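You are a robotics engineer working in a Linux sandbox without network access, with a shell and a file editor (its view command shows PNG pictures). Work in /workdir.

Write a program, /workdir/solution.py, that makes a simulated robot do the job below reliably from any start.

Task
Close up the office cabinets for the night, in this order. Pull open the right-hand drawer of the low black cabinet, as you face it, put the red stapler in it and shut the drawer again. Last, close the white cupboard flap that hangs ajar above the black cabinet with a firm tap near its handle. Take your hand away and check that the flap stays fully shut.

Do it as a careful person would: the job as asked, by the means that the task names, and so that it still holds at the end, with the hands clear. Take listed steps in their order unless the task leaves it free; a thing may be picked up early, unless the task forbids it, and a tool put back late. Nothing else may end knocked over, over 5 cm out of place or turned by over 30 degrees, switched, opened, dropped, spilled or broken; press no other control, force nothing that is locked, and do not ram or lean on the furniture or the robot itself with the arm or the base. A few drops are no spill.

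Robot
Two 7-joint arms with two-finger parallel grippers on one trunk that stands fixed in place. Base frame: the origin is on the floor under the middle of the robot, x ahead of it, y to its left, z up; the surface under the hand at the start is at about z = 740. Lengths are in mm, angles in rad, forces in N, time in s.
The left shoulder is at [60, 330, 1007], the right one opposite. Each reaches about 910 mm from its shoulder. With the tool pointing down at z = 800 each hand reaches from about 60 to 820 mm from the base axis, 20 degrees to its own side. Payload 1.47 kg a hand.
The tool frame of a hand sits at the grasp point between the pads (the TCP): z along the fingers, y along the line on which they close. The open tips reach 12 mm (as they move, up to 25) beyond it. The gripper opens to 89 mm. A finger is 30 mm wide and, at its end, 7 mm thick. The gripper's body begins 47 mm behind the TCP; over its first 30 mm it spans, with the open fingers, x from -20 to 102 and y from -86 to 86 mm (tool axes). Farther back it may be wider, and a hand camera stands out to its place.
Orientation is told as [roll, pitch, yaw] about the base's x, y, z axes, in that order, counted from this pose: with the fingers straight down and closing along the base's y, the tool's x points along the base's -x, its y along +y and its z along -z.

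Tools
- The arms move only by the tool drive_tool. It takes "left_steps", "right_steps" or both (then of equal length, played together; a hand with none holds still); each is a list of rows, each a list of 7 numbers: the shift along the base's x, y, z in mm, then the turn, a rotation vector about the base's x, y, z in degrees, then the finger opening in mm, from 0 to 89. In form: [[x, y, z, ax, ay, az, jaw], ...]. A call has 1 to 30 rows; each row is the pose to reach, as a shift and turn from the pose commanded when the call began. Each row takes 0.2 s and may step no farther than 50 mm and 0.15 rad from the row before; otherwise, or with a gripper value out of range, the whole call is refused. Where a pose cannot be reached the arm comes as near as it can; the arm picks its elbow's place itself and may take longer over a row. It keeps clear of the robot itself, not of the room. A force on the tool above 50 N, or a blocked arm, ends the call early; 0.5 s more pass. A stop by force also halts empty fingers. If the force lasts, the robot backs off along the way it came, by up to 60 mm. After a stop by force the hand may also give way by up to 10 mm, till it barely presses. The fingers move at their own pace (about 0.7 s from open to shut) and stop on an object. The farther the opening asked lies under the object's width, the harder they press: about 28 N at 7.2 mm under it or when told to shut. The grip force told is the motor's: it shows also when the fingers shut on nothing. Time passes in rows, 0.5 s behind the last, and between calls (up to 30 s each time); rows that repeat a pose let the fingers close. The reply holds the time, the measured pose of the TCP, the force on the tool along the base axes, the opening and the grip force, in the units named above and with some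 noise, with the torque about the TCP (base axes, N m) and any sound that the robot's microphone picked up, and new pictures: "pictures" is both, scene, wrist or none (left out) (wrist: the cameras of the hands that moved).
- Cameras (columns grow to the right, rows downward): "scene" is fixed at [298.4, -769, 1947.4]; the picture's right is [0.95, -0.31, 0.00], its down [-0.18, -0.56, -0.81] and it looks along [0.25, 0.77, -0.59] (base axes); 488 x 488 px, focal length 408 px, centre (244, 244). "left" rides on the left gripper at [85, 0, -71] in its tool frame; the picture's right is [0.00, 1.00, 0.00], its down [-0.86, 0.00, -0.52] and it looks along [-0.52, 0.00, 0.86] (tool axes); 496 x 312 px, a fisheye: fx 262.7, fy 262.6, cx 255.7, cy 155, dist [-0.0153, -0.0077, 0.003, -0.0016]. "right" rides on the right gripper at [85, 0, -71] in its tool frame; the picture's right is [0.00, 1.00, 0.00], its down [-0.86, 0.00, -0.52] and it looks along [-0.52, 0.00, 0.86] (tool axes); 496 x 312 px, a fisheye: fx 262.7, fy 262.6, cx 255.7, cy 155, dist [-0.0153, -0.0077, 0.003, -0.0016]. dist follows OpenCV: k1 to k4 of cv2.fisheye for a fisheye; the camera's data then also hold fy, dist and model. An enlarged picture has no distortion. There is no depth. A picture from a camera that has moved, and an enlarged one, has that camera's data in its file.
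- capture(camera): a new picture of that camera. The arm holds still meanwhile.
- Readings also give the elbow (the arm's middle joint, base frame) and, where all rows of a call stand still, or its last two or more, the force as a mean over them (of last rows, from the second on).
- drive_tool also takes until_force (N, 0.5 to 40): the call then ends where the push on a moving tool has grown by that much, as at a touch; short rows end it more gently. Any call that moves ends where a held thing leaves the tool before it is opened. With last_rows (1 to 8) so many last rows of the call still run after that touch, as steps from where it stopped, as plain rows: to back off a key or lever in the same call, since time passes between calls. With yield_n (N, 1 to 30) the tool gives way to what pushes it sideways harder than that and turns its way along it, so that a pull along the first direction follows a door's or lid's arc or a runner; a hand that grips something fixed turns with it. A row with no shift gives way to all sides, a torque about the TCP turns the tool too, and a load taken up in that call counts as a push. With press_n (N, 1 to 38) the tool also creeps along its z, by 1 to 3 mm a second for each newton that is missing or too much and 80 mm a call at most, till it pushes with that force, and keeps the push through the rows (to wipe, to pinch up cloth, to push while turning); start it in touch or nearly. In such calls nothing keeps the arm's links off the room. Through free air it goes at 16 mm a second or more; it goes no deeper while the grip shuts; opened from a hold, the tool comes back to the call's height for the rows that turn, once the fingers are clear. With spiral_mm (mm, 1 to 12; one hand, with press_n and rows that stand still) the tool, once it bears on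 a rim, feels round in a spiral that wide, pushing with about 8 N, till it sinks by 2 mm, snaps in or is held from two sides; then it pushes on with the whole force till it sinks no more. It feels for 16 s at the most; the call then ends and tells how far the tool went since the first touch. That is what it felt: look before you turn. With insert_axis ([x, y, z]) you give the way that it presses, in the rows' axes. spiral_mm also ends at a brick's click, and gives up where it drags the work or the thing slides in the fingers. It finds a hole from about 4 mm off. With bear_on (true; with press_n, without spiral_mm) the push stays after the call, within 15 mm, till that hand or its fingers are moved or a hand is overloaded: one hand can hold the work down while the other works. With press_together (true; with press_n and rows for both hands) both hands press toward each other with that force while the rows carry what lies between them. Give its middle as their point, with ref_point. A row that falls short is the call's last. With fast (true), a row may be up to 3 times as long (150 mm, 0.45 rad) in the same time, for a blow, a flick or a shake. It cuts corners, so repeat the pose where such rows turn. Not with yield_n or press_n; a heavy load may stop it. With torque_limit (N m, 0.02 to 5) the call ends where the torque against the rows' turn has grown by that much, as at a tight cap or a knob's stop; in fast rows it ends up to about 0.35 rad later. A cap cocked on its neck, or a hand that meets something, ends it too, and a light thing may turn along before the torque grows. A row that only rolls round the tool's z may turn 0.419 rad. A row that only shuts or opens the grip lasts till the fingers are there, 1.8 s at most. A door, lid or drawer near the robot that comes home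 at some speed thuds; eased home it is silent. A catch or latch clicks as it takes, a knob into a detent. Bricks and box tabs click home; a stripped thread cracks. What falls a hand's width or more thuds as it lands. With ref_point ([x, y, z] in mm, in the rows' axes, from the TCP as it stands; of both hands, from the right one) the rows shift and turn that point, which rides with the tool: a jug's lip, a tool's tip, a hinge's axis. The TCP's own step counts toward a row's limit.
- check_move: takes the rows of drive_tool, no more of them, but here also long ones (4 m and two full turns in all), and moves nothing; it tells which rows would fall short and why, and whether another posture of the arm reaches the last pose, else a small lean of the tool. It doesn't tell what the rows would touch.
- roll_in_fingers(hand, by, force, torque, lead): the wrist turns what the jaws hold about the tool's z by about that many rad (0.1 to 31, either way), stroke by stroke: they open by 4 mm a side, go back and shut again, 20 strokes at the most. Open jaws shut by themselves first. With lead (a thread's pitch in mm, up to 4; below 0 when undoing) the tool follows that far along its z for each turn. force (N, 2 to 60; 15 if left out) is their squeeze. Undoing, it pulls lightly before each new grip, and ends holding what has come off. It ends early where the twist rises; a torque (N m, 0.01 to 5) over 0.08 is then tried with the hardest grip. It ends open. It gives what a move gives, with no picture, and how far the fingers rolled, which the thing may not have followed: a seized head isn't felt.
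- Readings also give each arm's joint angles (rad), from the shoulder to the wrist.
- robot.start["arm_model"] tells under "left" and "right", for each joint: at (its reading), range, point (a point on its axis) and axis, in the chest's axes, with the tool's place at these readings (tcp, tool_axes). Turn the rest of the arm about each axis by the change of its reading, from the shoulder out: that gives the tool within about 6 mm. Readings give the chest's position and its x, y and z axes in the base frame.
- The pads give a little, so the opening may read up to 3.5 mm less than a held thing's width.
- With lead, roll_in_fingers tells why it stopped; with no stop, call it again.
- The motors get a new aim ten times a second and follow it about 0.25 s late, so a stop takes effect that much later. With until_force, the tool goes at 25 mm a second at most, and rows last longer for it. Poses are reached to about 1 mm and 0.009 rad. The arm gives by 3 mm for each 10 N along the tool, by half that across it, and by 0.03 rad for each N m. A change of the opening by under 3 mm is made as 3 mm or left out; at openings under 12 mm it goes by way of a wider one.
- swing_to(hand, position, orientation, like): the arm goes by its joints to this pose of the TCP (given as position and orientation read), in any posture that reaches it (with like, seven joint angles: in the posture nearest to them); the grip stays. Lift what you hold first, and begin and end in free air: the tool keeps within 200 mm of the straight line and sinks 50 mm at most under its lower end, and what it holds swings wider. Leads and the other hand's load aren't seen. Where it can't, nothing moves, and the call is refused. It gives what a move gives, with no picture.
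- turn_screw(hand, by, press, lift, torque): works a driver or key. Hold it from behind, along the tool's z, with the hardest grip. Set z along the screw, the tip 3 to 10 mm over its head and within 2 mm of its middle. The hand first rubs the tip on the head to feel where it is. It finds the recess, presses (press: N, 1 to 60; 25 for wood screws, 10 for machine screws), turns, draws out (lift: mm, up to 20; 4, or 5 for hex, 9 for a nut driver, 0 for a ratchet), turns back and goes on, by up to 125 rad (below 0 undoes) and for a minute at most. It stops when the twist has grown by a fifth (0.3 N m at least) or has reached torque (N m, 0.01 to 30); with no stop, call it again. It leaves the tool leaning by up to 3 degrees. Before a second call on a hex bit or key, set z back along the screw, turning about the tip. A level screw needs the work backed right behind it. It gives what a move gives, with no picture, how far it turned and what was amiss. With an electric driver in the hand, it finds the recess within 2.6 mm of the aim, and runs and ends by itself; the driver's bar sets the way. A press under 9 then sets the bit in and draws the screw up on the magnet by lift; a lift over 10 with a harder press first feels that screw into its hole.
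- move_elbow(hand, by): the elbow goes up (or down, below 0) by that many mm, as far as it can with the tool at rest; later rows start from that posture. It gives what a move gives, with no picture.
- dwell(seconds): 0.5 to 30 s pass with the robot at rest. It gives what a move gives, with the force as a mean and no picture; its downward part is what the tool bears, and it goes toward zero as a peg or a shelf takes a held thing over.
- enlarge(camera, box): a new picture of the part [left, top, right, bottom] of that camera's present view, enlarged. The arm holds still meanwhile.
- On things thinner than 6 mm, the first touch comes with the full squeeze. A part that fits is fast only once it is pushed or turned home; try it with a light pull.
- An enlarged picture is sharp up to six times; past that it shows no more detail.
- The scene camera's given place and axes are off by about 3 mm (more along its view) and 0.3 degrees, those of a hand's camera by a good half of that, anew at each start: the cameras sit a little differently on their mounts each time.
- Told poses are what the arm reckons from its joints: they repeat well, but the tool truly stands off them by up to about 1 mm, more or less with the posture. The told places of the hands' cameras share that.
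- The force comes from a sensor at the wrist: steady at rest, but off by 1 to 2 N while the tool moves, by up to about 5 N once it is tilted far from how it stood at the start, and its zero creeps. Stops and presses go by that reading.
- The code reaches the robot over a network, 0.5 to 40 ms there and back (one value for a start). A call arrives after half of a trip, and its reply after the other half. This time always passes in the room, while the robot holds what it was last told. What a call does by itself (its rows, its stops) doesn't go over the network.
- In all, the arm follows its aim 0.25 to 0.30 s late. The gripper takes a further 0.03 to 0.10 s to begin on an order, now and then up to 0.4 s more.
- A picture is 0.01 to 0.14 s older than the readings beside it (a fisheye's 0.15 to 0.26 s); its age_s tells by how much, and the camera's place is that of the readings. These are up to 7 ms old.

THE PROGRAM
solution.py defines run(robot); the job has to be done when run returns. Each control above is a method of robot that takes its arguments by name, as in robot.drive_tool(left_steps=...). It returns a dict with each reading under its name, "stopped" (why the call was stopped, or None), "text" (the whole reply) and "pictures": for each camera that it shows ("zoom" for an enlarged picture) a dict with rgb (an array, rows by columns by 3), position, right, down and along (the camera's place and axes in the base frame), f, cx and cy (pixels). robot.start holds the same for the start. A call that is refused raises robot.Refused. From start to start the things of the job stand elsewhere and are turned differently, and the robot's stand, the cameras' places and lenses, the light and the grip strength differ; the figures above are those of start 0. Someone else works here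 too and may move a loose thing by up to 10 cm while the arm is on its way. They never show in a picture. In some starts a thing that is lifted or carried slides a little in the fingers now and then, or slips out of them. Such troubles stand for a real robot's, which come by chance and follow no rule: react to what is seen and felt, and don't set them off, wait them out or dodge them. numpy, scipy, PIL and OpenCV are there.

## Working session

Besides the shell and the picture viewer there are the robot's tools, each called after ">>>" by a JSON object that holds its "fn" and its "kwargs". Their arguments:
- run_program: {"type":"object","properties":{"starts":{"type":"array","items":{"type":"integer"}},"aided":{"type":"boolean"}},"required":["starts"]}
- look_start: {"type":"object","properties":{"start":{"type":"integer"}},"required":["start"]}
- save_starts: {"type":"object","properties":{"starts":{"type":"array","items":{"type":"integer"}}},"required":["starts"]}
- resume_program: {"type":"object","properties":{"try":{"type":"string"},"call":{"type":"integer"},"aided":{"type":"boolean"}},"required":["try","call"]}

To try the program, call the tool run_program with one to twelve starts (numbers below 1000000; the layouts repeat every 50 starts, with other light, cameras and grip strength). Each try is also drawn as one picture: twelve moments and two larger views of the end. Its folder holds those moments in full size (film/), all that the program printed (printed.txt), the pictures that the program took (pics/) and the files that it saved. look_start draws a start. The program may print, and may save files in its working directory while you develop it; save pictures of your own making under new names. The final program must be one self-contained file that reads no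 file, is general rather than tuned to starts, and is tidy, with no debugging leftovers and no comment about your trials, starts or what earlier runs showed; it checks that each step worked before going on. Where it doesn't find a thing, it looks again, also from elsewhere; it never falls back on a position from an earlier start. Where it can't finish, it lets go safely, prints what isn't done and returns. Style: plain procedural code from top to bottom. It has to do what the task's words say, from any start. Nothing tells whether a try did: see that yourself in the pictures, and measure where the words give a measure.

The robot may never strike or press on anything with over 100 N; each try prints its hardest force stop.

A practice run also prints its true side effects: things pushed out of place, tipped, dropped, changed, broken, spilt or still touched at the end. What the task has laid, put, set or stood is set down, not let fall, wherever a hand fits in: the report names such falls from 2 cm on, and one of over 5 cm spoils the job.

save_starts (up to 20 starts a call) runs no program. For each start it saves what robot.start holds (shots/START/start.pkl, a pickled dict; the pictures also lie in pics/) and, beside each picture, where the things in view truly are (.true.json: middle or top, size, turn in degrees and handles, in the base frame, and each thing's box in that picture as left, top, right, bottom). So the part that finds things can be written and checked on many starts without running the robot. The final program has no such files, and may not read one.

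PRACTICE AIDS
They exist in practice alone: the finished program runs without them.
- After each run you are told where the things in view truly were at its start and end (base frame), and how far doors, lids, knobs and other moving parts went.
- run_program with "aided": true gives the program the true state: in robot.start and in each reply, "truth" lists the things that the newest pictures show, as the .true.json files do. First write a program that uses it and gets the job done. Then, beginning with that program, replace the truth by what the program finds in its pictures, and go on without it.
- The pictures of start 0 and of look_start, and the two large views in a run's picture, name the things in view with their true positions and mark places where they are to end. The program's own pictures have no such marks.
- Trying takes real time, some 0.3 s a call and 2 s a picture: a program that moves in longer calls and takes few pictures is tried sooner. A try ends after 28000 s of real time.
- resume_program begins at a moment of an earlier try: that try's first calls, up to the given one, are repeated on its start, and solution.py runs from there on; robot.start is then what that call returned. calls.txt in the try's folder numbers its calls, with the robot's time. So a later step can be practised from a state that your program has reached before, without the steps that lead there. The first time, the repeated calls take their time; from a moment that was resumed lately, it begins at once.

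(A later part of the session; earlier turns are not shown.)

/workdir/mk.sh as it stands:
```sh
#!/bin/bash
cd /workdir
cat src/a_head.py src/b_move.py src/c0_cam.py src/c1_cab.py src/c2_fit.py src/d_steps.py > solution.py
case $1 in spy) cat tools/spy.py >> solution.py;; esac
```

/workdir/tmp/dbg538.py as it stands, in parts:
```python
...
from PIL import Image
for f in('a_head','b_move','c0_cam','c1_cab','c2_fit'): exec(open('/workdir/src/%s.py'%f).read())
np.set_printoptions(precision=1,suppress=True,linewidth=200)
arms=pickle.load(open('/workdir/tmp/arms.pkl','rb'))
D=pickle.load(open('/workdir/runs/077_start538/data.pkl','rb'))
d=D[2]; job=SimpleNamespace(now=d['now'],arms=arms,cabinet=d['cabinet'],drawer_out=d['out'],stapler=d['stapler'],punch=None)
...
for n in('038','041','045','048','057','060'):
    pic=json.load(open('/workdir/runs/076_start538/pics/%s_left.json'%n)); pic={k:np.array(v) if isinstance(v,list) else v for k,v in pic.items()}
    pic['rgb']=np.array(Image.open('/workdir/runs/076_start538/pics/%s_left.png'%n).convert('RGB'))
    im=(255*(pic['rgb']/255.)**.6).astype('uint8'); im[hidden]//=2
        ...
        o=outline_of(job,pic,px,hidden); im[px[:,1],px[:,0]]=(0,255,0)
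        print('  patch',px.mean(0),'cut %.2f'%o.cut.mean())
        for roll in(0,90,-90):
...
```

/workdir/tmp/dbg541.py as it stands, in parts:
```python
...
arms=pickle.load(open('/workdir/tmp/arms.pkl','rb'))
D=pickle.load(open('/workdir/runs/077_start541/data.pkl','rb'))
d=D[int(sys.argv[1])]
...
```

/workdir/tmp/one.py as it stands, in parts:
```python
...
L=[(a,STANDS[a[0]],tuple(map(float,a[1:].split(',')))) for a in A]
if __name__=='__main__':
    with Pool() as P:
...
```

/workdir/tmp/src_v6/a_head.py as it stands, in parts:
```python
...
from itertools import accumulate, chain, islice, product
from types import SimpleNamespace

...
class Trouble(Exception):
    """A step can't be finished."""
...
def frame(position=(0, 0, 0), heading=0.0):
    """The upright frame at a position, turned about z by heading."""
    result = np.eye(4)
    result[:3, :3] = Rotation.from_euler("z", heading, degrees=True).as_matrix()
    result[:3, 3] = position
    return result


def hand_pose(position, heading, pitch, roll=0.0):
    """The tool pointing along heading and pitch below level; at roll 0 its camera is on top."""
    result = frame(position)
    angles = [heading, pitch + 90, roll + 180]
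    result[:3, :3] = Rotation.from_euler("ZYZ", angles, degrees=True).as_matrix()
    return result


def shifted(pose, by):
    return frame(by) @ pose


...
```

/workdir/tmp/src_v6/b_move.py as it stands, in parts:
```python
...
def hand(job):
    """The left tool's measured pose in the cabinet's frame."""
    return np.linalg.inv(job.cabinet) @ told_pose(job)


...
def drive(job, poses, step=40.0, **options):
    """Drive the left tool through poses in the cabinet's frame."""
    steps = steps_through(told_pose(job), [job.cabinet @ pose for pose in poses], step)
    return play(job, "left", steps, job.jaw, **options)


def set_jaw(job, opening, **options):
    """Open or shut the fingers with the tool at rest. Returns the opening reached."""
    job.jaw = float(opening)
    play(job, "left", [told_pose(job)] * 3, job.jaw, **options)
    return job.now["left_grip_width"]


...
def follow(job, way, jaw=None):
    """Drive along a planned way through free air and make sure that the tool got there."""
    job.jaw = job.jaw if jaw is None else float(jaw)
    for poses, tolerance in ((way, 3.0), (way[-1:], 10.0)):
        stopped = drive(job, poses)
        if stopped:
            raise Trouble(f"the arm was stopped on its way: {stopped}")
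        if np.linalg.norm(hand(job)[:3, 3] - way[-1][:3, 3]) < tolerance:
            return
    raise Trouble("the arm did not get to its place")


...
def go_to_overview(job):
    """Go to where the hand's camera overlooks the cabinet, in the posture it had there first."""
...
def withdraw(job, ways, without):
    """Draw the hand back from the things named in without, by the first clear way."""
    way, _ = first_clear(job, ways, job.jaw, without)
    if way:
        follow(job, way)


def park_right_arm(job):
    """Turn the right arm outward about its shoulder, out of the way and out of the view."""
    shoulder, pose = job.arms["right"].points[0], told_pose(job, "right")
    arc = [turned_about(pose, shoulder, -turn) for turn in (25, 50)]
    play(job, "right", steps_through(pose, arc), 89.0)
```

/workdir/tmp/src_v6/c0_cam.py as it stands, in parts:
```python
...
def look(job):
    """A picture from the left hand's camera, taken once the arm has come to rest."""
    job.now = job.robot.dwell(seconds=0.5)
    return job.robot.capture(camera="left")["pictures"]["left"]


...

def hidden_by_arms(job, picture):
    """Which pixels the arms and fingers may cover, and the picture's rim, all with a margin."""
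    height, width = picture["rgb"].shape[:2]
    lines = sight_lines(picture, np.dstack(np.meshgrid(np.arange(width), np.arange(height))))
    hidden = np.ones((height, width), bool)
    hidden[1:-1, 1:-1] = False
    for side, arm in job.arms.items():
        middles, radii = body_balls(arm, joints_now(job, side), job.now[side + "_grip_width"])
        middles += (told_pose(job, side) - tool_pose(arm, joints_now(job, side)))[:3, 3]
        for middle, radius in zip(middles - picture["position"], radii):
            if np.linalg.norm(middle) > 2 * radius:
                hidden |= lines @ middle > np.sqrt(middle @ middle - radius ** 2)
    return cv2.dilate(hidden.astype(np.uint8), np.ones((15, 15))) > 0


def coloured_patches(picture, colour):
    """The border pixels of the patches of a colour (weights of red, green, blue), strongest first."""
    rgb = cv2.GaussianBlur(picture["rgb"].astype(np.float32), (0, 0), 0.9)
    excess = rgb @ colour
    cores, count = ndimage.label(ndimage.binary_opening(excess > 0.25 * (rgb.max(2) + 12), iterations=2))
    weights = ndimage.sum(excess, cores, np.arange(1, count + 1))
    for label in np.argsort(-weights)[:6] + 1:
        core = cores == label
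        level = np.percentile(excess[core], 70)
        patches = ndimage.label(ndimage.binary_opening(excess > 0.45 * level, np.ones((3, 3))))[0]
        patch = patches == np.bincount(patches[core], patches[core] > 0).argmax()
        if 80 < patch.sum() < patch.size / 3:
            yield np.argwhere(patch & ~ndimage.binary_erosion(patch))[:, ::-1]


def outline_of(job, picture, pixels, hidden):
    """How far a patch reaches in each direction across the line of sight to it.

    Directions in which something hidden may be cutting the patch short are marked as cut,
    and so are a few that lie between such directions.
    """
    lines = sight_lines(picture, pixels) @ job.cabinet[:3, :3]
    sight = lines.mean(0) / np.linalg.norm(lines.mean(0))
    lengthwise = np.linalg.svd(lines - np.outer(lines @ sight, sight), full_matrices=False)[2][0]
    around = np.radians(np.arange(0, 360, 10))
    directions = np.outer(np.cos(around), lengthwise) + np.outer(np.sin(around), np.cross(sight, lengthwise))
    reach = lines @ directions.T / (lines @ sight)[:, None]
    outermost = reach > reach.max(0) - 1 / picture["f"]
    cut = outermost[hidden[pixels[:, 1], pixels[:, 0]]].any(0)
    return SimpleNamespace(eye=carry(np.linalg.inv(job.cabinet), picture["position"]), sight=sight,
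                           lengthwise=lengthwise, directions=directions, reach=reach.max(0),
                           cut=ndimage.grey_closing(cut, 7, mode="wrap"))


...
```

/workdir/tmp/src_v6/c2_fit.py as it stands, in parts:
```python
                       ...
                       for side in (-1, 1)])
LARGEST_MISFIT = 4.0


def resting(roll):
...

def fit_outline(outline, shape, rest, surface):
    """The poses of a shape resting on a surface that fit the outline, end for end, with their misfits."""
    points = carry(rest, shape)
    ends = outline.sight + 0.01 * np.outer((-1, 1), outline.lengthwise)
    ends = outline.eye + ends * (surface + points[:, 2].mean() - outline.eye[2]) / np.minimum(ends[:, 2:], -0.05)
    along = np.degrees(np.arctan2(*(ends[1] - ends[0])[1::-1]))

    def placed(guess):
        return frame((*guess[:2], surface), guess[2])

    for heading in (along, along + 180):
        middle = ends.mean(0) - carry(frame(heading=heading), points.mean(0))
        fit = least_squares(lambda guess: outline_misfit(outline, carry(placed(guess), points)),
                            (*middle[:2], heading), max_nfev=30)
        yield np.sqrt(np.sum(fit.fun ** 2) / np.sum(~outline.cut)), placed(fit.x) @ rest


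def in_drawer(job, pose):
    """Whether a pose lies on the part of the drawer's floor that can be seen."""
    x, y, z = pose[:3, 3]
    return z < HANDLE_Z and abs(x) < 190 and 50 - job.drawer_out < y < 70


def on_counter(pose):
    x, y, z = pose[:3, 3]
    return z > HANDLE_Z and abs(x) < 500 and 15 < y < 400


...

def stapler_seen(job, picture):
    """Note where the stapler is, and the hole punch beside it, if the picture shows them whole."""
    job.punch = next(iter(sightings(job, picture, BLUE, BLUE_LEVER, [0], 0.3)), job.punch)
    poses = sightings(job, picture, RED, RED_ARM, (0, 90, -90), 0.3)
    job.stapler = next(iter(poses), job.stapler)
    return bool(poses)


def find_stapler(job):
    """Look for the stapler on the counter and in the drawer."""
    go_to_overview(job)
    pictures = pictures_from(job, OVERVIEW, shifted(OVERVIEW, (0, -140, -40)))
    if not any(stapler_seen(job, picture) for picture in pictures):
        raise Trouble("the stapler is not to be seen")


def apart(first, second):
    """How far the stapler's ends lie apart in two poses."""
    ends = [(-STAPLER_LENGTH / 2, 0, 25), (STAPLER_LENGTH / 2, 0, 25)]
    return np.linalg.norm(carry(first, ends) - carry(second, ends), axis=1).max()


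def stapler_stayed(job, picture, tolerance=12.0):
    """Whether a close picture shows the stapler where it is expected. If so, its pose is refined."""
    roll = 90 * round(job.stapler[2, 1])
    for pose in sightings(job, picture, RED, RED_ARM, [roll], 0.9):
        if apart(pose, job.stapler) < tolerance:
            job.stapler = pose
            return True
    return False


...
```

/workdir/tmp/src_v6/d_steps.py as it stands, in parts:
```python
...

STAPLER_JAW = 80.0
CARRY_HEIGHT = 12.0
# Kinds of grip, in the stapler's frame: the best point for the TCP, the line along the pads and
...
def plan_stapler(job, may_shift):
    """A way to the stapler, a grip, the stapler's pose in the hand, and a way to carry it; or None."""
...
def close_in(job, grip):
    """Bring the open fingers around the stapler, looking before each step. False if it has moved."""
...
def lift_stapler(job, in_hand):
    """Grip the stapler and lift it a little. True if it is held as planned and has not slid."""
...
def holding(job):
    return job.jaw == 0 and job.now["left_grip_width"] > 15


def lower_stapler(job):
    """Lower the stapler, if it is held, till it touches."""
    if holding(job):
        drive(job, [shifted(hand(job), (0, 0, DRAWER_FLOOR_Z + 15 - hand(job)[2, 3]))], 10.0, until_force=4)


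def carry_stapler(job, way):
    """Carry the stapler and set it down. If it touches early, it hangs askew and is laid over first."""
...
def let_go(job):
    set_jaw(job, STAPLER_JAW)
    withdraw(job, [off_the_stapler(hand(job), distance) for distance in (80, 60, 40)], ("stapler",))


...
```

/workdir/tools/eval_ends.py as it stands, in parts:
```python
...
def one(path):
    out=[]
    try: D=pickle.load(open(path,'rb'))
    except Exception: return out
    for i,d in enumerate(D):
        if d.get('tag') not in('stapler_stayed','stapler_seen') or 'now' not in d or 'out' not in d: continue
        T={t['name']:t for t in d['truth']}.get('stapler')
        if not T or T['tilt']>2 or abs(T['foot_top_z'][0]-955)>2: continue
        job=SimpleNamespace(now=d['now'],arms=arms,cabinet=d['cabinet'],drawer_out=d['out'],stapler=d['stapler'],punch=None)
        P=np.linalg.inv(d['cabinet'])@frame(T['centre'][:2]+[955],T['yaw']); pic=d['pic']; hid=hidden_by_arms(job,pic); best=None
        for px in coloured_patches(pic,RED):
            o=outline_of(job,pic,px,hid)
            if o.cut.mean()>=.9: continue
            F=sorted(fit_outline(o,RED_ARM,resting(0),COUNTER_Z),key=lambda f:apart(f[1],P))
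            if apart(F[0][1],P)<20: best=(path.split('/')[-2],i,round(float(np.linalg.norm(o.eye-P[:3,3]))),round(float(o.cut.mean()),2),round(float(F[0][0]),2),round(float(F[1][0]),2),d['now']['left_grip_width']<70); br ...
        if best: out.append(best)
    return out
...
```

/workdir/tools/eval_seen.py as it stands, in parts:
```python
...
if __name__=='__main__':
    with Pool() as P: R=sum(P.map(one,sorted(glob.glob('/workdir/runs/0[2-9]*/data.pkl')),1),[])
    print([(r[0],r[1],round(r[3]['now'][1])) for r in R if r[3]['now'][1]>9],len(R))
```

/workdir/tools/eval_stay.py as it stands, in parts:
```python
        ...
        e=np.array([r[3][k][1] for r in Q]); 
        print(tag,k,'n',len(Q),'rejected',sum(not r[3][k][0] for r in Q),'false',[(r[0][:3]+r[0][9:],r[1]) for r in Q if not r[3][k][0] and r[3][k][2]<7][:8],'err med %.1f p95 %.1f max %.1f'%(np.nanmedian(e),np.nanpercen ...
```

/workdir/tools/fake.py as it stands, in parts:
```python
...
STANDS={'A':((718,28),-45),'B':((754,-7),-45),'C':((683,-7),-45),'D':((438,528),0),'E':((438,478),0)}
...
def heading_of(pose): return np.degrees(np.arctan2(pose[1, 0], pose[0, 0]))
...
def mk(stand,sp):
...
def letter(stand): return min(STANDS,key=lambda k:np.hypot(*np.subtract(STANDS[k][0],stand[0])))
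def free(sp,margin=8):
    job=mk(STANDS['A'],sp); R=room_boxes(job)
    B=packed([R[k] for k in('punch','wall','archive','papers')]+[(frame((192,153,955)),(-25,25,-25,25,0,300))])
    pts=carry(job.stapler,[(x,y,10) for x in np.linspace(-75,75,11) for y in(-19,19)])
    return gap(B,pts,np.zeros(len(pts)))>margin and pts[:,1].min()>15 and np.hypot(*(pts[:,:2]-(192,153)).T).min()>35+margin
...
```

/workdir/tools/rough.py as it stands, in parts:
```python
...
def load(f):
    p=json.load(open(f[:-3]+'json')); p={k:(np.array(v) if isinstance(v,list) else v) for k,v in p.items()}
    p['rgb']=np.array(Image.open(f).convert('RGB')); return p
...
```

View /workdir/tmp/dbg.png

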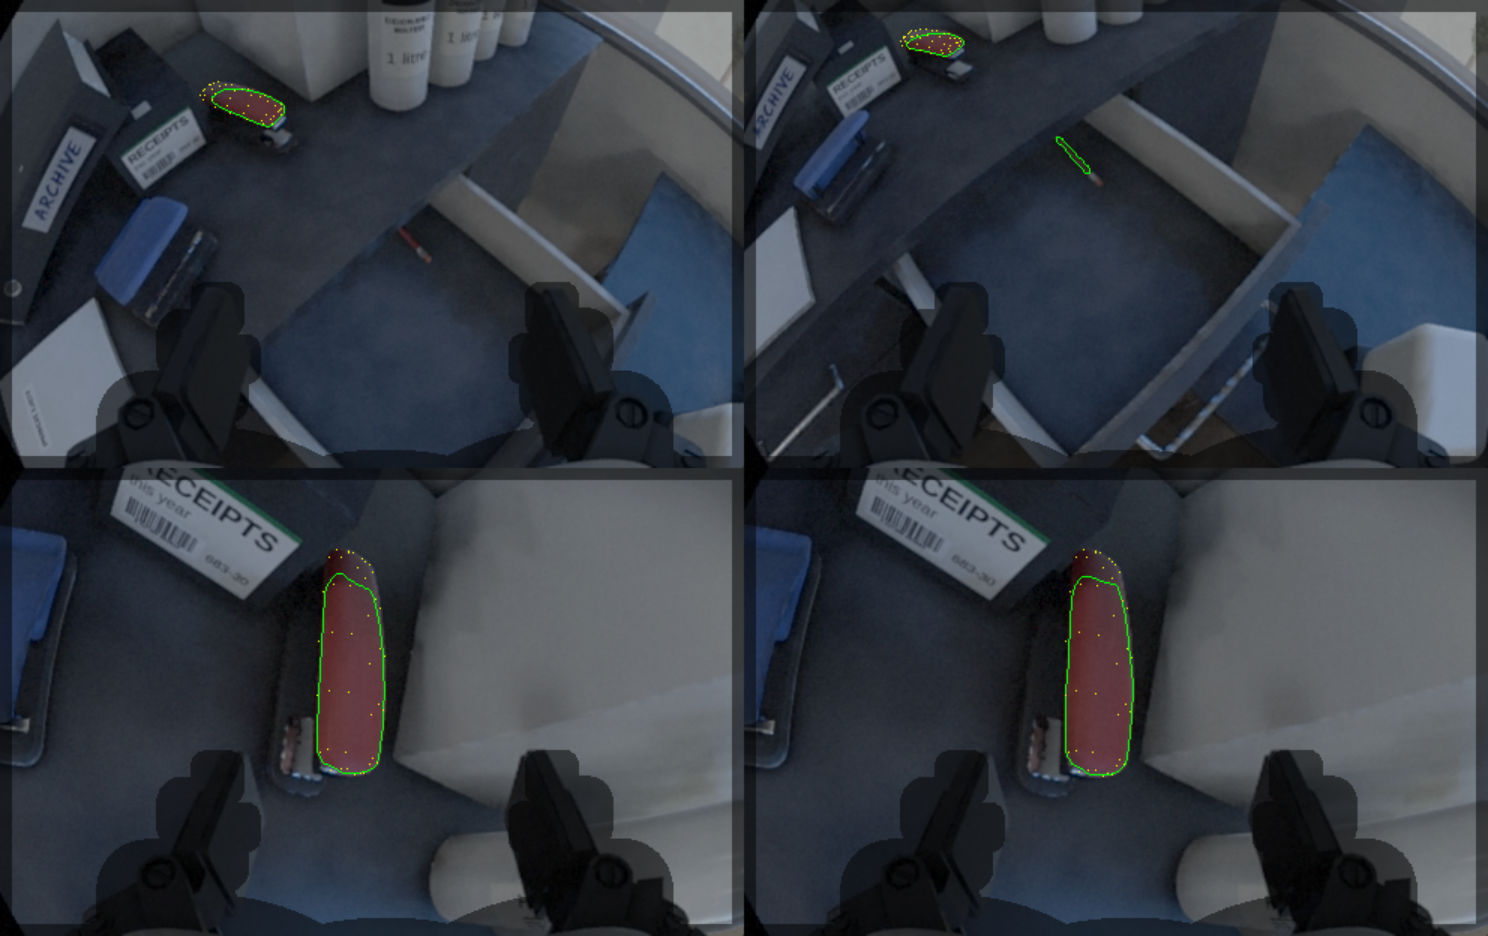

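```bash
cd /workdir && cat > tools/eval_shadow.py <<'E'
import sys,pickle,glob,json,os
from multiprocessing import Pool
import numpy as np
from PIL import Image
SRC=''.join(open('/workdir/tmp/src_v6/%s.py'%f).read() for f in('a_head','b_move','c0_cam','c1_cab','c2_fit'))
OLD="level = np.percentile(excess[core], 70)"
def local(size,low): return [(OLD,"top = np.percentile(excess[core], 70); level = np.clip(ndimage.grey_dilation(excess, %d), %g * top, top)"%(size,low))]
VAR={'v6':[], 'l7_.5':local(7,.5),'l9_.5':local(9,.5),'l9_.35':local(9,.35),'l13_.5':local(13,.5),'l13_.35':local(13,.35)}
if os.path.exists('/workdir/tmp/var.py'): exec(open('/workdir/tmp/var.py').read())
arms=pickle.load(open('/workdir/tmp/arms.pkl','rb'))
G={}
for k,v in VAR.items():
    s=SRC
    if v=='src': s=''.join(open('/workdir/src/%s.py'%f).read() for f in('a_head','b_move','c0_cam','c1_cab','c2_fit')); v=[]
    for a,b in v: assert a in s,a; s=s.replace(a,b)
    G[k]={}; exec(s,G[k])
g0=G['v6']
def extra():
    D=pickle.load(open('/workdir/runs/077_start538/data.pkl','rb')); d=D[2]; out=[]
    P=np.linalg.inv(d['cabinet'])@g0['frame']((908,189,955),55)
    for n in('038','041','045','048','057','060','064','067'):
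        pic=json.load(open('/workdir/runs/076_start538/pics/%s_left.json'%n)); pic={k:np.array(v) if isinstance(v,list) else v for k,v in pic.items()}
        pic['rgb']=np.array(Image.open('/workdir/runs/076_start538/pics/%s_left.png'%n).convert('RGB'))
        out.append({**d,'tag':'stapler_seen','pic':pic,'stapler':None,'hid':d['pic'],'truth':[dict(name='stapler',tilt=0,centre=[908,189,0],foot_top_z=[955],yaw=55)]})
    return out
def one(path):
    out=[]
    try: D=extra() if path=='x/076_start538/x' else pickle.load(open(path,'rb'))
    except Exception: return out
    if '077_start541' in path: D=D[:20]
    for i,d in enumerate(D):
        if d.get('tag') not in('stapler_stayed','stapler_seen') or 'now' not in d or 'out' not in d or (d['stapler'] is None and d['tag']=='stapler_stayed'): continue
        T={t['name']:t for t in d['truth']}.get('stapler')
        row={}
        hid=g0['hidden_by_arms'](g0['SimpleNamespace'](now=d['now'],arms=arms),d.get('hid',d['pic']))
        for k,g in G.items():
            g['hidden_by_arms_']=g.get('hidden_by_arms_',g['hidden_by_arms']); g['hidden_by_arms']=lambda j,p:hid
            job=g['SimpleNamespace'](now=d['now'],arms=arms,cabinet=d['cabinet'],drawer_out=d['out'],stapler=d['stapler'],punch=None)
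            ok=g[d['tag']](job,d['pic'],**({'tolerance':30.} if d['now']['left_grip_width']<70 and d['tag']=='stapler_stayed' else {}))
            g['hidden_by_arms']=g['hidden_by_arms_']
            e=np.nan; e0=np.nan
            if T and T['tilt']<3:
                P=np.linalg.inv(d['cabinet'])@g['frame'](T['centre'][:2]+[T['foot_top_z'][0]],T['yaw'])
                if ok: e=g['apart'](P,job.stapler)
                if d['stapler'] is not None: e0=g['apart'](P,d['stapler'])
            elif d['stapler'] is not None and not T and ok and d['tag']=='stapler_stayed': pass
            row[k]=(ok,e,e0,job.punch is not None,job.stapler)
        out.append((path.split('/')[-2],i,d['tag'],row))
    return out
if __name__=='__main__':
    files=['x/076_start538/x']+sorted(glob.glob('/workdir/runs/0[2-9]*/data.pkl'))
    with Pool() as P: R=sum(P.map(one,files,1),[])
    pickle.dump(R,open('/workdir/tmp/eval_shadow.pkl','wb'))
    nm=lambda r:(r[0][:3]+'/'+r[0][9:],r[1])
    for tag in('stapler_stayed','stapler_seen'):
      Q=[r for r in R if r[2]==tag]
      for k in VAR:
        e=np.array([r[3][k][1] for r in Q])
        print(tag,k,'n',len(Q),'rejected',sum(not r[3][k][0] for r in Q),'punch',sum(r[3][k][3] for r in Q),'err med %.1f p95 %.1f max %.1f'%(np.nanmedian(e),np.nanpercentile(e,95),np.nanmax(e)),
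          '\n     newly rejected',[nm(r) for r in Q if not r[3][k][0] and r[3]['v6'][0]][:8],'false',[nm(r) for r in Q if not r[3][k][0] and r[3][k][2]<7][:8],'big',[(*nm(r),round(r[3][k][1])) for r in Q if r[3][k][1]>9][:8])
E
ls runs/0[2-9]*/data.pkl | wc -l; rm -f tmp/var.py; time timeout 570 python3 tools/eval_shadow.py
```

```text
78
stapler_stayed v6 n 474 rejected 19 punch 0 err med 2.7 p95 5.0 max 11.3 
     newly rejected [] false [('077/541', 5), ('077/541', 9), ('077/541', 13), ('077/541', 17)] big [('024/63', 11, 10), ('034/107', 9, 10), ('053/41', 5, 11)]
stapler_stayed l7_.5 n 474 rejected 18 punch 0 err med 2.5 p95 4.3 max 7.1 
     newly rejected [('027/69', 6), ('028/69', 6), ('053/75', 11)] false [] big []
stapler_stayed l9_.5 n 474 rejected 17 punch 0 err med 2.5 p95 4.3 max 7.0 
     newly rejected [('027/69', 6), ('028/69', 6)] false [] big []
stapler_stayed l9_.35 n 474 rejected 17 punch 0 err med 2.5 p95 4.3 max 7.0 
     newly rejected [('027/69', 6), ('028/69', 6)] false [] big []
stapler_stayed l13_.5 n 474 rejected 17 punch 0 err med 2.5 p95 4.4 max 7.1 
     newly rejected [('027/69', 6), ('028/69', 6)] false [] big []
stapler_stayed l13_.35 n 474 rejected 17 punch 0 err med 2.5 p95 4.5 max 7.1 
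     newly rejected [('027/69', 6), ('028/69', 6)] false [] big []
stapler_seen v6 n 217 rejected 12 punch 187 err med 2.6 p95 150.3 max 163.3 
     newly rejected [] false [('053/62', 8)] big [('076/538', 1, 10), ('076/538', 2, 163), ('076/538', 3, 163), ('076/538', 5, 12), ('076/538', 7, 158), ('024/60', 2, 150), ('032/33', 23, 151), ('035/60', 2, 150)]
stapler_seen l7_.5 n 217 rejected 9 punch 187 err med 2.5 p95 8.2 max 151.4 
     newly rejected [] false [('053/62', 8)] big [('024/60', 2, 150), ('032/33', 23, 151), ('035/60', 2, 151), ('035/60', 5, 151), ('054/60', 2, 151)]
stapler_seen l9_.5 n 217 rejected 9 punch 187 err med 2.5 p95 8.3 max 151.4 
     newly rejected [] false [('053/62', 8)] big [('024/60', 2, 150), ('032/33', 23, 151), ('035/60', 2, 151), ('035/60', 5, 151), ('054/60', 2, 151)]
stapler_seen l9_.35 n 217 rejected 9 punch 187 err med 2.5 p95 8.3 max 151.4 
     newly rejected [] false [('053/62', 8)] big [('024/60', 2, 150), ('032/33', 23, 151), ('035/60', 2, 151), ('035/60', 5, 151), ('054/60', 2, 151)]
stapler_seen l13_.5 n 217 rejected 9 punch 187 err med 2.6 p95 8.8 max 151.4 
     newly rejected [] false [('053/62', 8)] big [('076/538', 1, 10), ('076/538', 5, 11), ('024/60', 2, 150), ('032/33', 23, 151), ('035/60', 2, 150), ('035/60', 5, 151), ('054/60', 2, 150)]
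stapler_seen l13_.35 n 217 rejected 9 punch 187 err med 2.6 p95 8.8 max 151.4 
     newly rejected [] false [('053/62', 8)] big [('076/538', 1, 10), ('076/538', 5, 11), ('024/60', 2, 150), ('032/33', 23, 151), ('035/60', 2, 150), ('035/60', 5, 151), ('054/60', 2, 150)]
real	2m25.998s
user	4m29.088s
sys	0m13.105s
```

```bash
cd /workdir && cat > tmp/dbgv.py <<'E'
import sys; A=sys.argv[1:]
exec(open('/workdir/tools/eval_shadow.py').read().split("if __name__")[0])
import cv2
np.set_printoptions(precision=1,suppress=True,linewidth=200)
rows=[]
for a in A[1:]:
    r,s,i=a.split('/'); d=pickle.load(open('/workdir/runs/%s_start%s/data.pkl'%(r,s),'rb'))[int(i)]; pic=d['pic']; ims=[]
    T={t['name']:t for t in d['truth']}.get('stapler')
    if T: P=np.linalg.inv(d['cabinet'])@g0['frame'](T['centre'][:2]+[T['foot_top_z'][0]],T['yaw']); print(a,d['tag'],'true',P[:3,3],'%.0f'%np.degrees(np.arctan2(P[1,0],P[0,0])),'tilt',T['tilt'],'w',d['now']['left_grip_width'])
    for k in('v6',A[0]):
        g=G[k]; job=g['SimpleNamespace'](now=d['now'],arms=arms,cabinet=d['cabinet'],drawer_out=d['out'],stapler=d['stapler'],punch=None)
        hid=g['hidden_by_arms'](job,pic); im=(255*(pic['rgb']/255.)**.6).astype('uint8'); im[hid]//=2
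        for n,px in enumerate(g['coloured_patches'](pic,g['RED'])):
            im[px[:,1],px[:,0]]=(0,255,0); o=g['outline_of'](job,pic,px,hid)
            if n==0: print('   ',k,'cut %.2f'%o.cut.mean(),['%.2f %s %.0f'%(m,p[:2,3],np.degrees(np.arctan2(p[1,0],p[0,0]))) for m,p in g['fit_outline'](o,g['RED_ARM'],g['resting'](0),955. if not T or P[2,3]>900 else 812.)])
        cv2.putText(im,a+' '+k,(10,20),0,.5,(255,255,0)); ims.append(im)
    rows.append(np.hstack(ims))
cv2.imwrite('/workdir/tmp/dbg.png',np.vstack(rows)[...,::-1])
E
python3 tmp/dbgv.py l9_.5 027/69/6 035/60/5 054/60/2 053/62/8 032/33/23
```

```text
    v6 cut 0.19 ['6.91 [ 48.7 133.8] 110', '0.91 [ 40.9 136. ] -64']
    l9_.5 cut 0.47 ['2.39 [ 48.8 131.8] 109', '5.08 [ 42.6 136.5] -63']
035/60/5 stapler_seen true [ 47.3 123.9 955. ] 135 tilt 0 w 88.8
    v6 cut 0.00 ['1.14 [ 48.6 126.7] 136', '0.86 [ 47.6 127.7] -28']
    l9_.5 cut 0.00 ['1.17 [ 48.6 126.7] 136', '0.87 [ 47.6 127.8] -28']
054/60/2 stapler_seen true [ 47.2 123.8 955. ] 136 tilt 0 w 88.8
    v6 cut 0.00 ['1.10 [ 47.9 125.9] 136', '0.91 [ 46.9 126.9] -28']
    l9_.5 cut 0.00 ['1.11 [ 47.9 125.9] 136', '0.92 [ 46.9 126.9] -28']
053/62/8 stapler_seen true [-49.7  73.5 955. ] 177 tilt 0 w 88.8
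    v6 cut 0.31 ['0.24 [-49.2  70.8] 178', '2.58 [-51.   70.5] 7']
    l9_.5 cut 0.31 ['0.26 [-49.3  70.8] 178', '2.60 [-51.   70.5] 7']
032/33/23 stapler_seen true [  -1.2 -107.9  812. ] 74 tilt 0 w 88.8
    v6 cut 0.00 ['0.86 [  -1.8 -106.2] -102', '1.09 [  -2.4 -108.8] 75']
    l9_.5 cut 0.00 ['0.86 [  -1.8 -106.2] -102', '1.09 [  -2.4 -108.8] 75']
```

View /workdir/tmp/dbg.png

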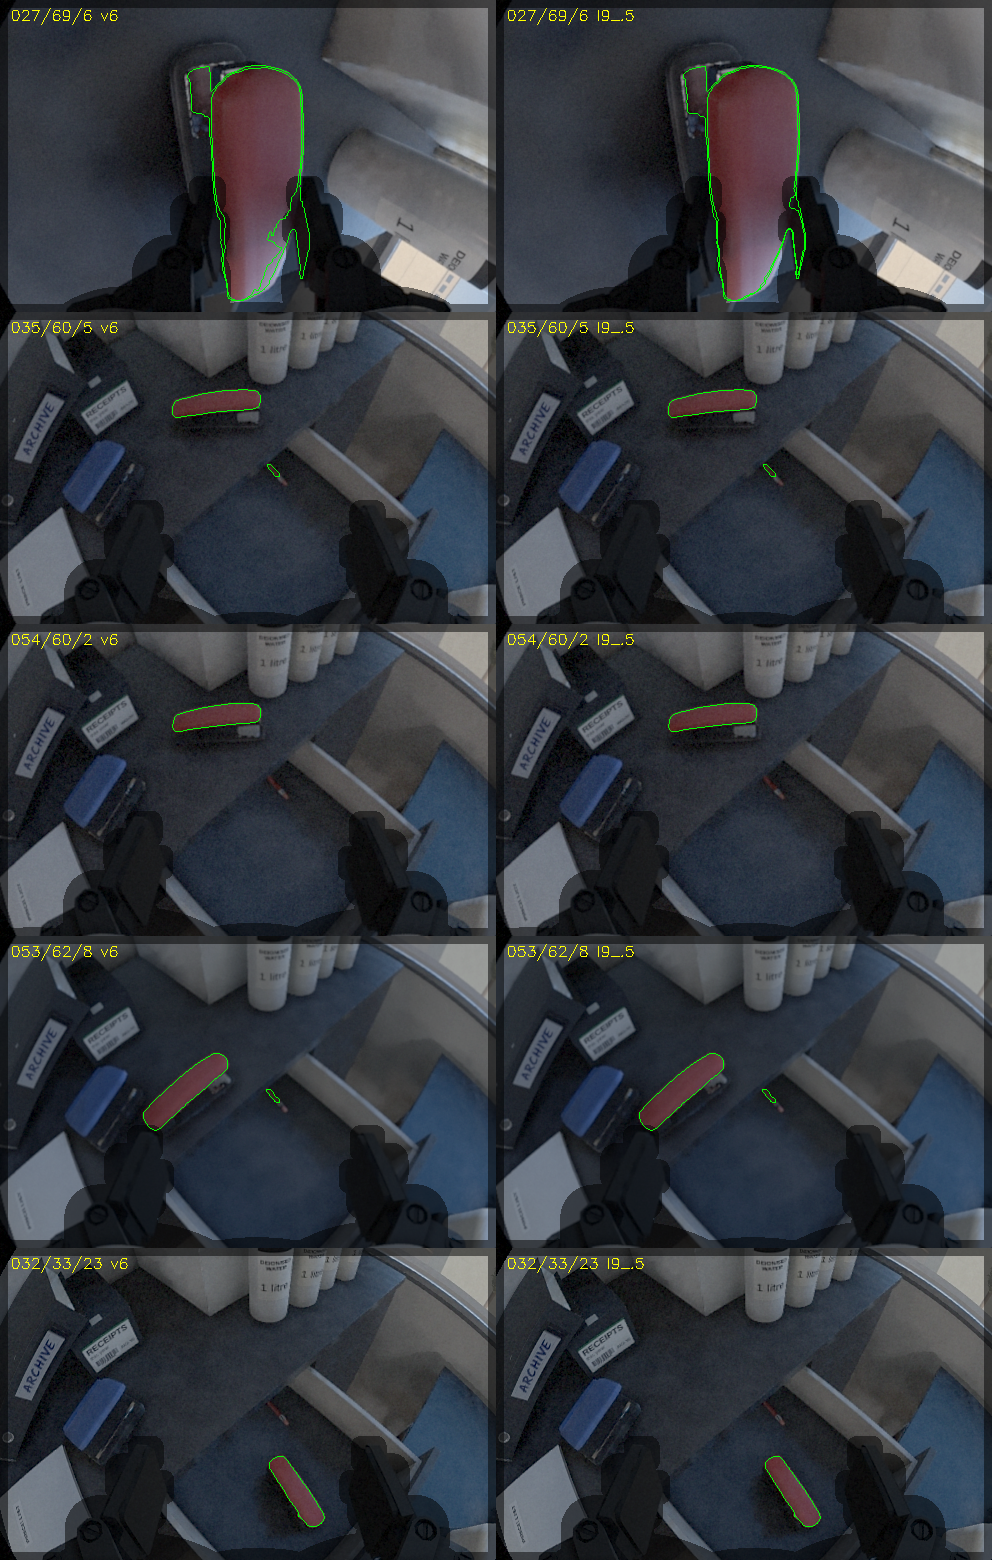

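```bash
cd /workdir && grep -n "def coloured_patches" -r src/*.py && python3 - <<'E'
import re
def sub(path,a,b):
    s=open(path).read(); assert s.count(a)==1,(path,a); open(path,'w').write(s.replace(a,b))
sub('src/c0_cam.py','''    """The border pixels of the patches of a colour (weights of red, green, blue), strongest first."""
    rgb = cv2.GaussianBlur(picture["rgb"].astype(np.float32), (0, 0), 0.9)
    excess = rgb @ colour
''','''    """The border pixels of the patches of a colour (weights of red, green, blue), strongest first.

    A border lies where the colour has half of its strength nearby, so that shaded parts still count.
    """
    rgb = cv2.GaussianBlur(picture["rgb"].astype(np.float32), (0, 0), 0.9)
    excess = rgb @ colour
    nearby = ndimage.grey_dilation(excess, 9)
''')
sub('src/c0_cam.py','''        level = np.percentile(excess[core], 70)
''','''        usual = np.percentile(excess[core], 70)
        level = np.clip(nearby, usual / 2, usual)
''')
sub('src/c0_cam.py','''    and so are a few that lie between such directions.
''','''    and so are a few that lie between such directions. Reflections on the fingers don't count.
''')
sub('src/c0_cam.py','''    cut = outermost[hidden[pixels[:, 1], pixels[:, 0]]].any(0)
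''','''    covered = hidden[pixels[:, 1], pixels[:, 0]]
''')
sub('src/c0_cam.py','''directions=directions, reach=reach.max(0),
                           cut=ndimage.grey_closing(cut, 7, mode="wrap"))''','''directions=directions, reach=reach[~covered].max(0, initial=-1),
                           cut=ndimage.grey_closing(outermost[covered].any(0), 7, mode="wrap"))''')
E
cat > tmp/var.py <<'E'
VAR={'v6':[], 'l9_.5':local(9,.5),'new':'src'}
E
time python3 tools/eval_shadow.py
```

```text
src/c0_cam.py:80:def coloured_patches(picture, colour):
stapler_stayed v6 n 474 rejected 19 punch 0 err med 2.7 p95 5.0 max 11.3 
     newly rejected [] false [('077/541', 5), ('077/541', 9), ('077/541', 13), ('077/541', 17)] big [('024/63', 11, 10), ('034/107', 9, 10), ('053/41', 5, 11)]
stapler_stayed l9_.5 n 474 rejected 17 punch 0 err med 2.5 p95 4.3 max 7.0 
     newly rejected [('027/69', 6), ('028/69', 6)] false [] big []
stapler_stayed new n 474 rejected 15 punch 0 err med 2.6 p95 4.7 max 8.7 
     newly rejected [] false [] big []
stapler_seen v6 n 217 rejected 12 punch 187 err med 2.6 p95 150.3 max 163.3 
     newly rejected [] false [('053/62', 8)] big [('076/538', 1, 10), ('076/538', 2, 163), ('076/538', 3, 163), ('076/538', 5, 12), ('076/538', 7, 158), ('024/60', 2, 150), ('032/33', 23, 151), ('035/60', 2, 150)]
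stapler_seen l9_.5 n 217 rejected 9 punch 187 err med 2.5 p95 8.3 max 151.4 
     newly rejected [] false [('053/62', 8)] big [('024/60', 2, 150), ('032/33', 23, 151), ('035/60', 2, 151), ('035/60', 5, 151), ('054/60', 2, 151)]
stapler_seen new n 217 rejected 9 punch 187 err med 2.5 p95 8.3 max 151.4 
     newly rejected [] false [('053/62', 8)] big [('024/60', 2, 150), ('032/33', 23, 151), ('035/60', 2, 151), ('035/60', 5, 151), ('054/60', 2, 151)]
real	1m15.832s
user	2m18.775s
sys	0m7.660s
```

```bash
cd /workdir && diff -r tmp/src_v6 src | head -60; cmp solution.py tmp/solution_clean_v6.py && echo "solution is v6"; python3 - <<'E'
import pickle,numpy as np
R=pickle.load(open('/workdir/tmp/eval_shadow.pkl','rb'))
for r in R:
    if not r[3]['new'][0]: print(r[0],r[1],r[2],'prior err %.0f'%r[3]['new'][2])
E
grep -n "def move_stapler" -A42 src/d_steps.py; grep -n "def find_stapler" -B3 -A10 src/c2_fit.py; grep -n "^OVERVIEW" src/*.py
```

```text
diff -r tmp/src_v6/c0_cam.py src/c0_cam.py
81c81,84
<     """The border pixels of the patches of a colour (weights of red, green, blue), strongest first."""
---
>     """The border pixels of the patches of a colour (weights of red, green, blue), strongest first.
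> 
>     A border lies where the colour has half of its strength nearby, so that shaded parts still count.
>     """
83a87
>     nearby = ndimage.grey_dilation(excess, 9)
88c92,93
<         level = np.percentile(excess[core], 70)
---
>         usual = np.percentile(excess[core], 70)
>         level = np.clip(nearby, usual / 2, usual)
99c104
<     and so are a few that lie between such directions.
---
>     and so are a few that lie between such directions. Reflections on the fingers don't count.
108c113
<     cut = outermost[hidden[pixels[:, 1], pixels[:, 0]]].any(0)
---
>     covered = hidden[pixels[:, 1], pixels[:, 0]]
110,111c115,116
<                            lengthwise=lengthwise, directions=directions, reach=reach.max(0),
<                            cut=ndimage.grey_closing(cut, 7, mode="wrap"))
---
>                            lengthwise=lengthwise, directions=directions, reach=reach[~covered].max(0, initial=-1),
>                            cut=ndimage.grey_closing(outermost[covered].any(0), 7, mode="wrap"))
solution is v6
024_start57 14 stapler_seen prior err 13
024_start60 3 stapler_stayed prior err 150
024_start62 5 stapler_stayed prior err 61
026_start62 2 stapler_stayed prior err 61
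027_start71 4 stapler_stayed prior err nan
027_start73 4 stapler_stayed prior err nan
027_start73 5 stapler_seen prior err nan
033_start105 4 stapler_stayed prior err nan
033_start105 5 stapler_seen prior err nan
033_start107 4 stapler_stayed prior err nan
033_start81 4 stapler_stayed prior err nan
035_start19 4 stapler_stayed prior err 85
035_start19 5 stapler_seen prior err 85
035_start60 3 stapler_stayed prior err 150
035_start60 4 stapler_seen prior err 150
035_start60 6 stapler_stayed prior err 150
035_start84 4 stapler_seen prior err 60
053_start62 8 stapler_seen prior err 5
054_start100 4 stapler_stayed prior err 98
054_start100 5 stapler_seen prior err 99
054_start115 4 stapler_stayed prior err 38
054_start60 3 stapler_stayed prior err 150
066_start454 4 stapler_stayed prior err 92
066_start454 5 stapler_seen prior err 92
248:def move_stapler(job, way, grip, in_hand, onward):
249-    """One go at taking the stapler and setting it down. Ends with a look at where it is."""
250-    follow(job, way, STAPLER_JAW)
251-    if close_in(job, grip):
252-        if lift_stapler(job, in_hand):
253-            carry_stapler(job, onward)
254-            job.slipped = not holding(job)
255-            if job.slipped:
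256-                print("The stapler slipped out of the fingers.")
257-        else:
258-            job.failed_holds.append(in_hand)
259-            # A hold that may not bear the stapler will do to slide it along the counter, unless it has rolled.
260-            if job.now["left_grip_width"] > 30 and on_counter(onward[-1] @ in_hand):
261-                drive(job, [shifted(onward[-1], (0, 0, hand(job)[2, 3] - onward[-1][2, 3]))], until_force=8)
262-            lower_stapler(job)
263-        job.stapler = hand(job) @ in_hand
264-        let_go(job)
265-    else:
266-        withdraw(job, [way[-1:]], ("stapler",))
267-        if stapler_seen(job, look(job)):
268-            return
269-    find_stapler(job)
270-
271-
272-def put_stapler_away(job):
273-    """Move the stapler till it lies in the drawer. If it has fallen in, take it up and set it down."""
274-    find_stapler(job)
275-    for attempt in range(12):
276-        inside = in_drawer(job, job.stapler)
277-        if inside and not job.slipped:
278-            break
279-        plan = plan_stapler(job, may_shift=attempt < 7 and not inside)
280-        if plan is None:
281-            break
282-        move_stapler(job, *plan)
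283-    if not in_drawer(job, job.stapler):
284-        raise Trouble("no grip within reach brought the stapler into the drawer")
285-    job.stapler = None
286-
287-
288-# ---------------------------------------------------------------- the flap
289-
290-TAP_DOWN = 305.0
114-    return bool(poses)
115-
116-
117:def find_stapler(job):
118-    """Look for the stapler on the counter and in the drawer."""
119-    go_to_overview(job)
120-    pictures = pictures_from(job, OVERVIEW, shifted(OVERVIEW, (0, -140, -40)))
121-    if not any(stapler_seen(job, picture) for picture in pictures):
122-        raise Trouble("the stapler is not to be seen")
123-
124-
125-def apart(first, second):
126-    """How far the stapler's ends lie apart in two poses."""
127-    ends = [(-STAPLER_LENGTH / 2, 0, 25), (STAPLER_LENGTH / 2, 0, 25)]
src/b_move.py:7:OVERVIEW = hand_pose((-90, -100, 1190), 45, 30)
```

```bash
cd /workdir && python3 - <<'E'
def sub(path,a,b):
    s=open(path).read(); assert s.count(a)==1,(path,a); open(path,'w').write(s.replace(a,b))
s=open('src/d_steps.py').read()
a=s.index('def move_stapler('); b=s.index('# ---------------------------------------------------------------- the flap')
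new='''def back_off(job, ready, in_hand):
    """Draw back from the stapler and find it anew. If it has not moved, the hold was at fault."""
    expected = job.stapler
    withdraw(job, [[ready]], ("stapler",))
    if not stapler_seen(job, look(job)):
        find_stapler(job)
    if apart(job.stapler, expected) < SAME_PLACE:
        job.failed_holds.append(in_hand)


def move_stapler(job, way, grip, in_hand, onward):
    """One go at taking the stapler and setting it down. Ends with a look at where it is."""
    follow(job, way, STAPLER_JAW)
    if not close_in(job, grip):
        back_off(job, way[-1], in_hand)
        return
    if lift_stapler(job, in_hand):
        carry_stapler(job, onward)
        job.slipped = not holding(job)
        if job.slipped:
            print("The stapler slipped out of the fingers.")
    else:
        job.failed_holds.append(in_hand)
        # A hold that may not bear the stapler will do to slide it along the counter, unless it has rolled.
        if job.now["left_grip_width"] > 30 and on_counter(onward[-1] @ in_hand):
            drive(job, [shifted(onward[-1], (0, 0, hand(job)[2, 3] - onward[-1][2, 3]))], until_force=8)
        lower_stapler(job)
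    job.stapler = hand(job) @ in_hand
    let_go(job)
    find_stapler(job)


def put_stapler_away(job):
    """Move the stapler till it lies in the drawer. If it has fallen in, take it up and set it down.

    Where no grip is found, the stapler may have been seen amiss, and it is looked at from nearer.
    """
    find_stapler(job)
    nearer_pictures = islice(pictures_from(job, NEAR_VIEW), 2)
    for attempt in range(12):
        inside = in_drawer(job, job.stapler)
        if inside and not job.slipped:
            break
        plan = plan_stapler(job, may_shift=attempt < 7 and not inside)
        if plan:
            move_stapler(job, *plan)
        elif not any(stapler_seen(job, picture) for picture in nearer_pictures):
            break
    if not in_drawer(job, job.stapler):
        raise Trouble("no grip within reach brought the stapler into the drawer")
    job.stapler = None


'''
open('src/d_steps.py','w').write(s[:a]+new+s[b:])
sub('src/d_steps.py','STAPLER_JAW = 80.0\n','NEAR_VIEW = hand_pose((-20, 0, 1140), 45, 30)\nSTAPLER_JAW = 80.0\n')
sub('src/c2_fit.py','LARGEST_MISFIT = 4.0\n','LARGEST_MISFIT = 4.0\nSAME_PLACE = 12.0\n')
sub('src/c2_fit.py','tolerance=12.0','tolerance=SAME_PLACE')
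sub('src/c0_cam.py','''                           lengthwise=lengthwise, directions=directions, reach=reach[~covered].max(0, initial=-1),
                           cut=''','''                           lengthwise=lengthwise, directions=directions,
                           reach=reach[~covered].max(0, initial=-1),
                           cut=''')
E
cat > tmp/stat.py <<'E'
import sys; A=sys.argv[1:]; sys.argv=['x']
exec(open('/workdir/tools/fake.py').read().split("if __name__")[0])
import json,glob
_pf=pictures_from
def pictures_from(job,*v):
    return iter(()) if v[0] is NEAR_VIEW else _pf(job,*v)
def known():
    out=[]
    for k in range(50):
        try:
            T=[t for f in glob.glob('/workdir/shots/%d/**/*.true.json'%k,recursive=True) for t in json.load(open(f))['things']]
            dr=[t for t in T if t['name']=='right base drawer'][0]; s=[t for t in T if t['name']=='stapler'][0]
        except IndexError: continue
        n=np.array(dr['axis']); o=np.array(dr['handles'][0]); a=np.degrees(np.arctan2(n[0],-n[1]))
        p=np.linalg.inv(frame((o[0],o[1],0),a))@frame(s['centre'],s['yaw'])
        out.append((k,((o[0],o[1]),a),(p[0,3],p[1,3],heading_of(p))))
    return out
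def moved(n,seed):
    rng=np.random.default_rng(seed); K=known(); out=[]
    while len(out)<n:
        k,stand,sp=K[len(out)%len(K)]; r=rng.uniform(45,100); a=rng.uniform(0,2*np.pi); q=(sp[0]+r*np.cos(a),sp[1]+r*np.sin(a),sp[2]+rng.uniform(-30,30))
        if free(q): out.append(('%d%s'%(k,letter(stand)),stand,q))
    return out
if __name__=='__main__':
    print(len(known()),'layouts',flush=True)
    L=moved(int(A[0]),int(A[1])) if A[0].isdigit() else [(a,STANDS[a[0]],tuple(map(float,a[1:].split(',')))) for a in A]
    R=[]
    with Pool() as P:
        for r in P.imap(only_stapler,L):
            R.append(r)
            if r[2]!='ok' or not A[0].isdigit(): print(r,flush=True)
    print(sum(r[2]=='ok' for r in R),'of',len(R),np.bincount([len(r[4]) for r in R]))
E
nohup python3 tmp/stat.py 300 1 > tmp/stat1.txt 2>&1 &
sleep 560; cat tmp/stat1.txt
```

```text
30 layouts
('7B', (128, 123, 93), 'no grip within reach brought the stapler into the drawer', 4, [])
('7B', (73, 169, 140), 'no grip within reach brought the stapler into the drawer', 4, [])
('7B', (114, 121, 128), 'no grip within reach brought the stapler into the drawer', 4, [])
297 of 300 [  3 147 150]
```

```bash
cd /workdir && cat tmp/stat1.txt && sed 's/^if __name__==.__main__.:/LIGHT_GRIP.swivels=[0,13,-13,25,-25,38,-38,50,-50]\nif __name__=="__main__":/' tmp/stat.py > tmp/stat2.py && python3 tmp/stat2.py B128,123,93 B73,169,140 B114,121,128 B80,140,120 B80,140,-60 B100,150,110; python3 - <<'E'
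import sys; sys.argv=['x']
exec(open('/workdir/tools/fake.py').read().split("if __name__")[0])
for k in STANDS:
    job=mk(STANDS[k],(60,150,100)); park_right_arm(job); go_to_overview(job); job.drawer_out=job.W.out=296
    print(k,[hand(job)[:3,3].round().tolist() for _ in pictures_from(job,NEAR_VIEW)])
E
```

```text
30 layouts
('7B', (128, 123, 93), 'no grip within reach brought the stapler into the drawer', 4, [])
('7B', (73, 169, 140), 'no grip within reach brought the stapler into the drawer', 4, [])
('7B', (114, 121, 128), 'no grip within reach brought the stapler into the drawer', 4, [])
297 of 300 [  3 147 150]
30 layouts
('B128,123,93', (128, 123, 93), 'no grip within reach brought the stapler into the drawer', 5, [])
('B73,169,140', (73, 169, 140), 'no grip within reach brought the stapler into the drawer', 5, [])
('B114,121,128', (114, 121, 128), 'no grip within reach brought the stapler into the drawer', 5, [])
('B80,140,120', (80, 140, 120), 'no grip within reach brought the stapler into the drawer', 6, [])
('B80,140,-60', (80, 140, -60), 'ok', 6, ['l37 p23 x-28 h57 s41', 'l42 p48 x-1 h54 s5', 'l0 p62 x15 h32 s0'])
('B100,150,110', (100, 150, 110), 'no grip within reach brought the stapler into the drawer', 5, [])
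1 of 6 [5 0 0 1]
A [[-20.0, 0.0, 1140.0], [50.0, -0.0, 1140.0], [80.0, -20.0, 1140.0], [-80.0, -40.0, 1180.0], [-20.0, -80.0, 1200.0]]
B [[-20.0, 0.0, 1140.0], [50.0, -0.0, 1140.0], [80.0, -20.0, 1140.0], [-80.0, -40.0, 1180.0], [-20.0, -80.0, 1200.0]]
C [[-20.0, 0.0, 1140.0], [50.0, -0.0, 1140.0], [80.0, -20.0, 1140.0], [-80.0, -40.0, 1180.0], [-20.0, -80.0, 1200.0]]
D [[-20.0, -0.0, 1140.0], [50.0, -0.0, 1140.0], [80.0, -20.0, 1140.0], [-80.0, -40.0, 1180.0], [-20.0, -80.0, 1200.0]]
E [[-21.0, 0.0, 1139.0], [50.0, -0.0, 1140.0], [80.0, -20.0, 1140.0], [-80.0, -40.0, 1180.0], [-20.0, -80.0, 1200.0]]
```

```bash
cd /workdir && ./mk.sh && python3 -c "import solution" && wc -l solution.py && awk 'length>120' solution.py | wc -l && cp solution.py tmp/solution_clean_v7.py && cp -r src tmp/src_bak8 && python3 tools/fake.py known
```

```text
1179 solution.py
0
known 30 of 30 max time 7 grips [ 0 15 15]
```

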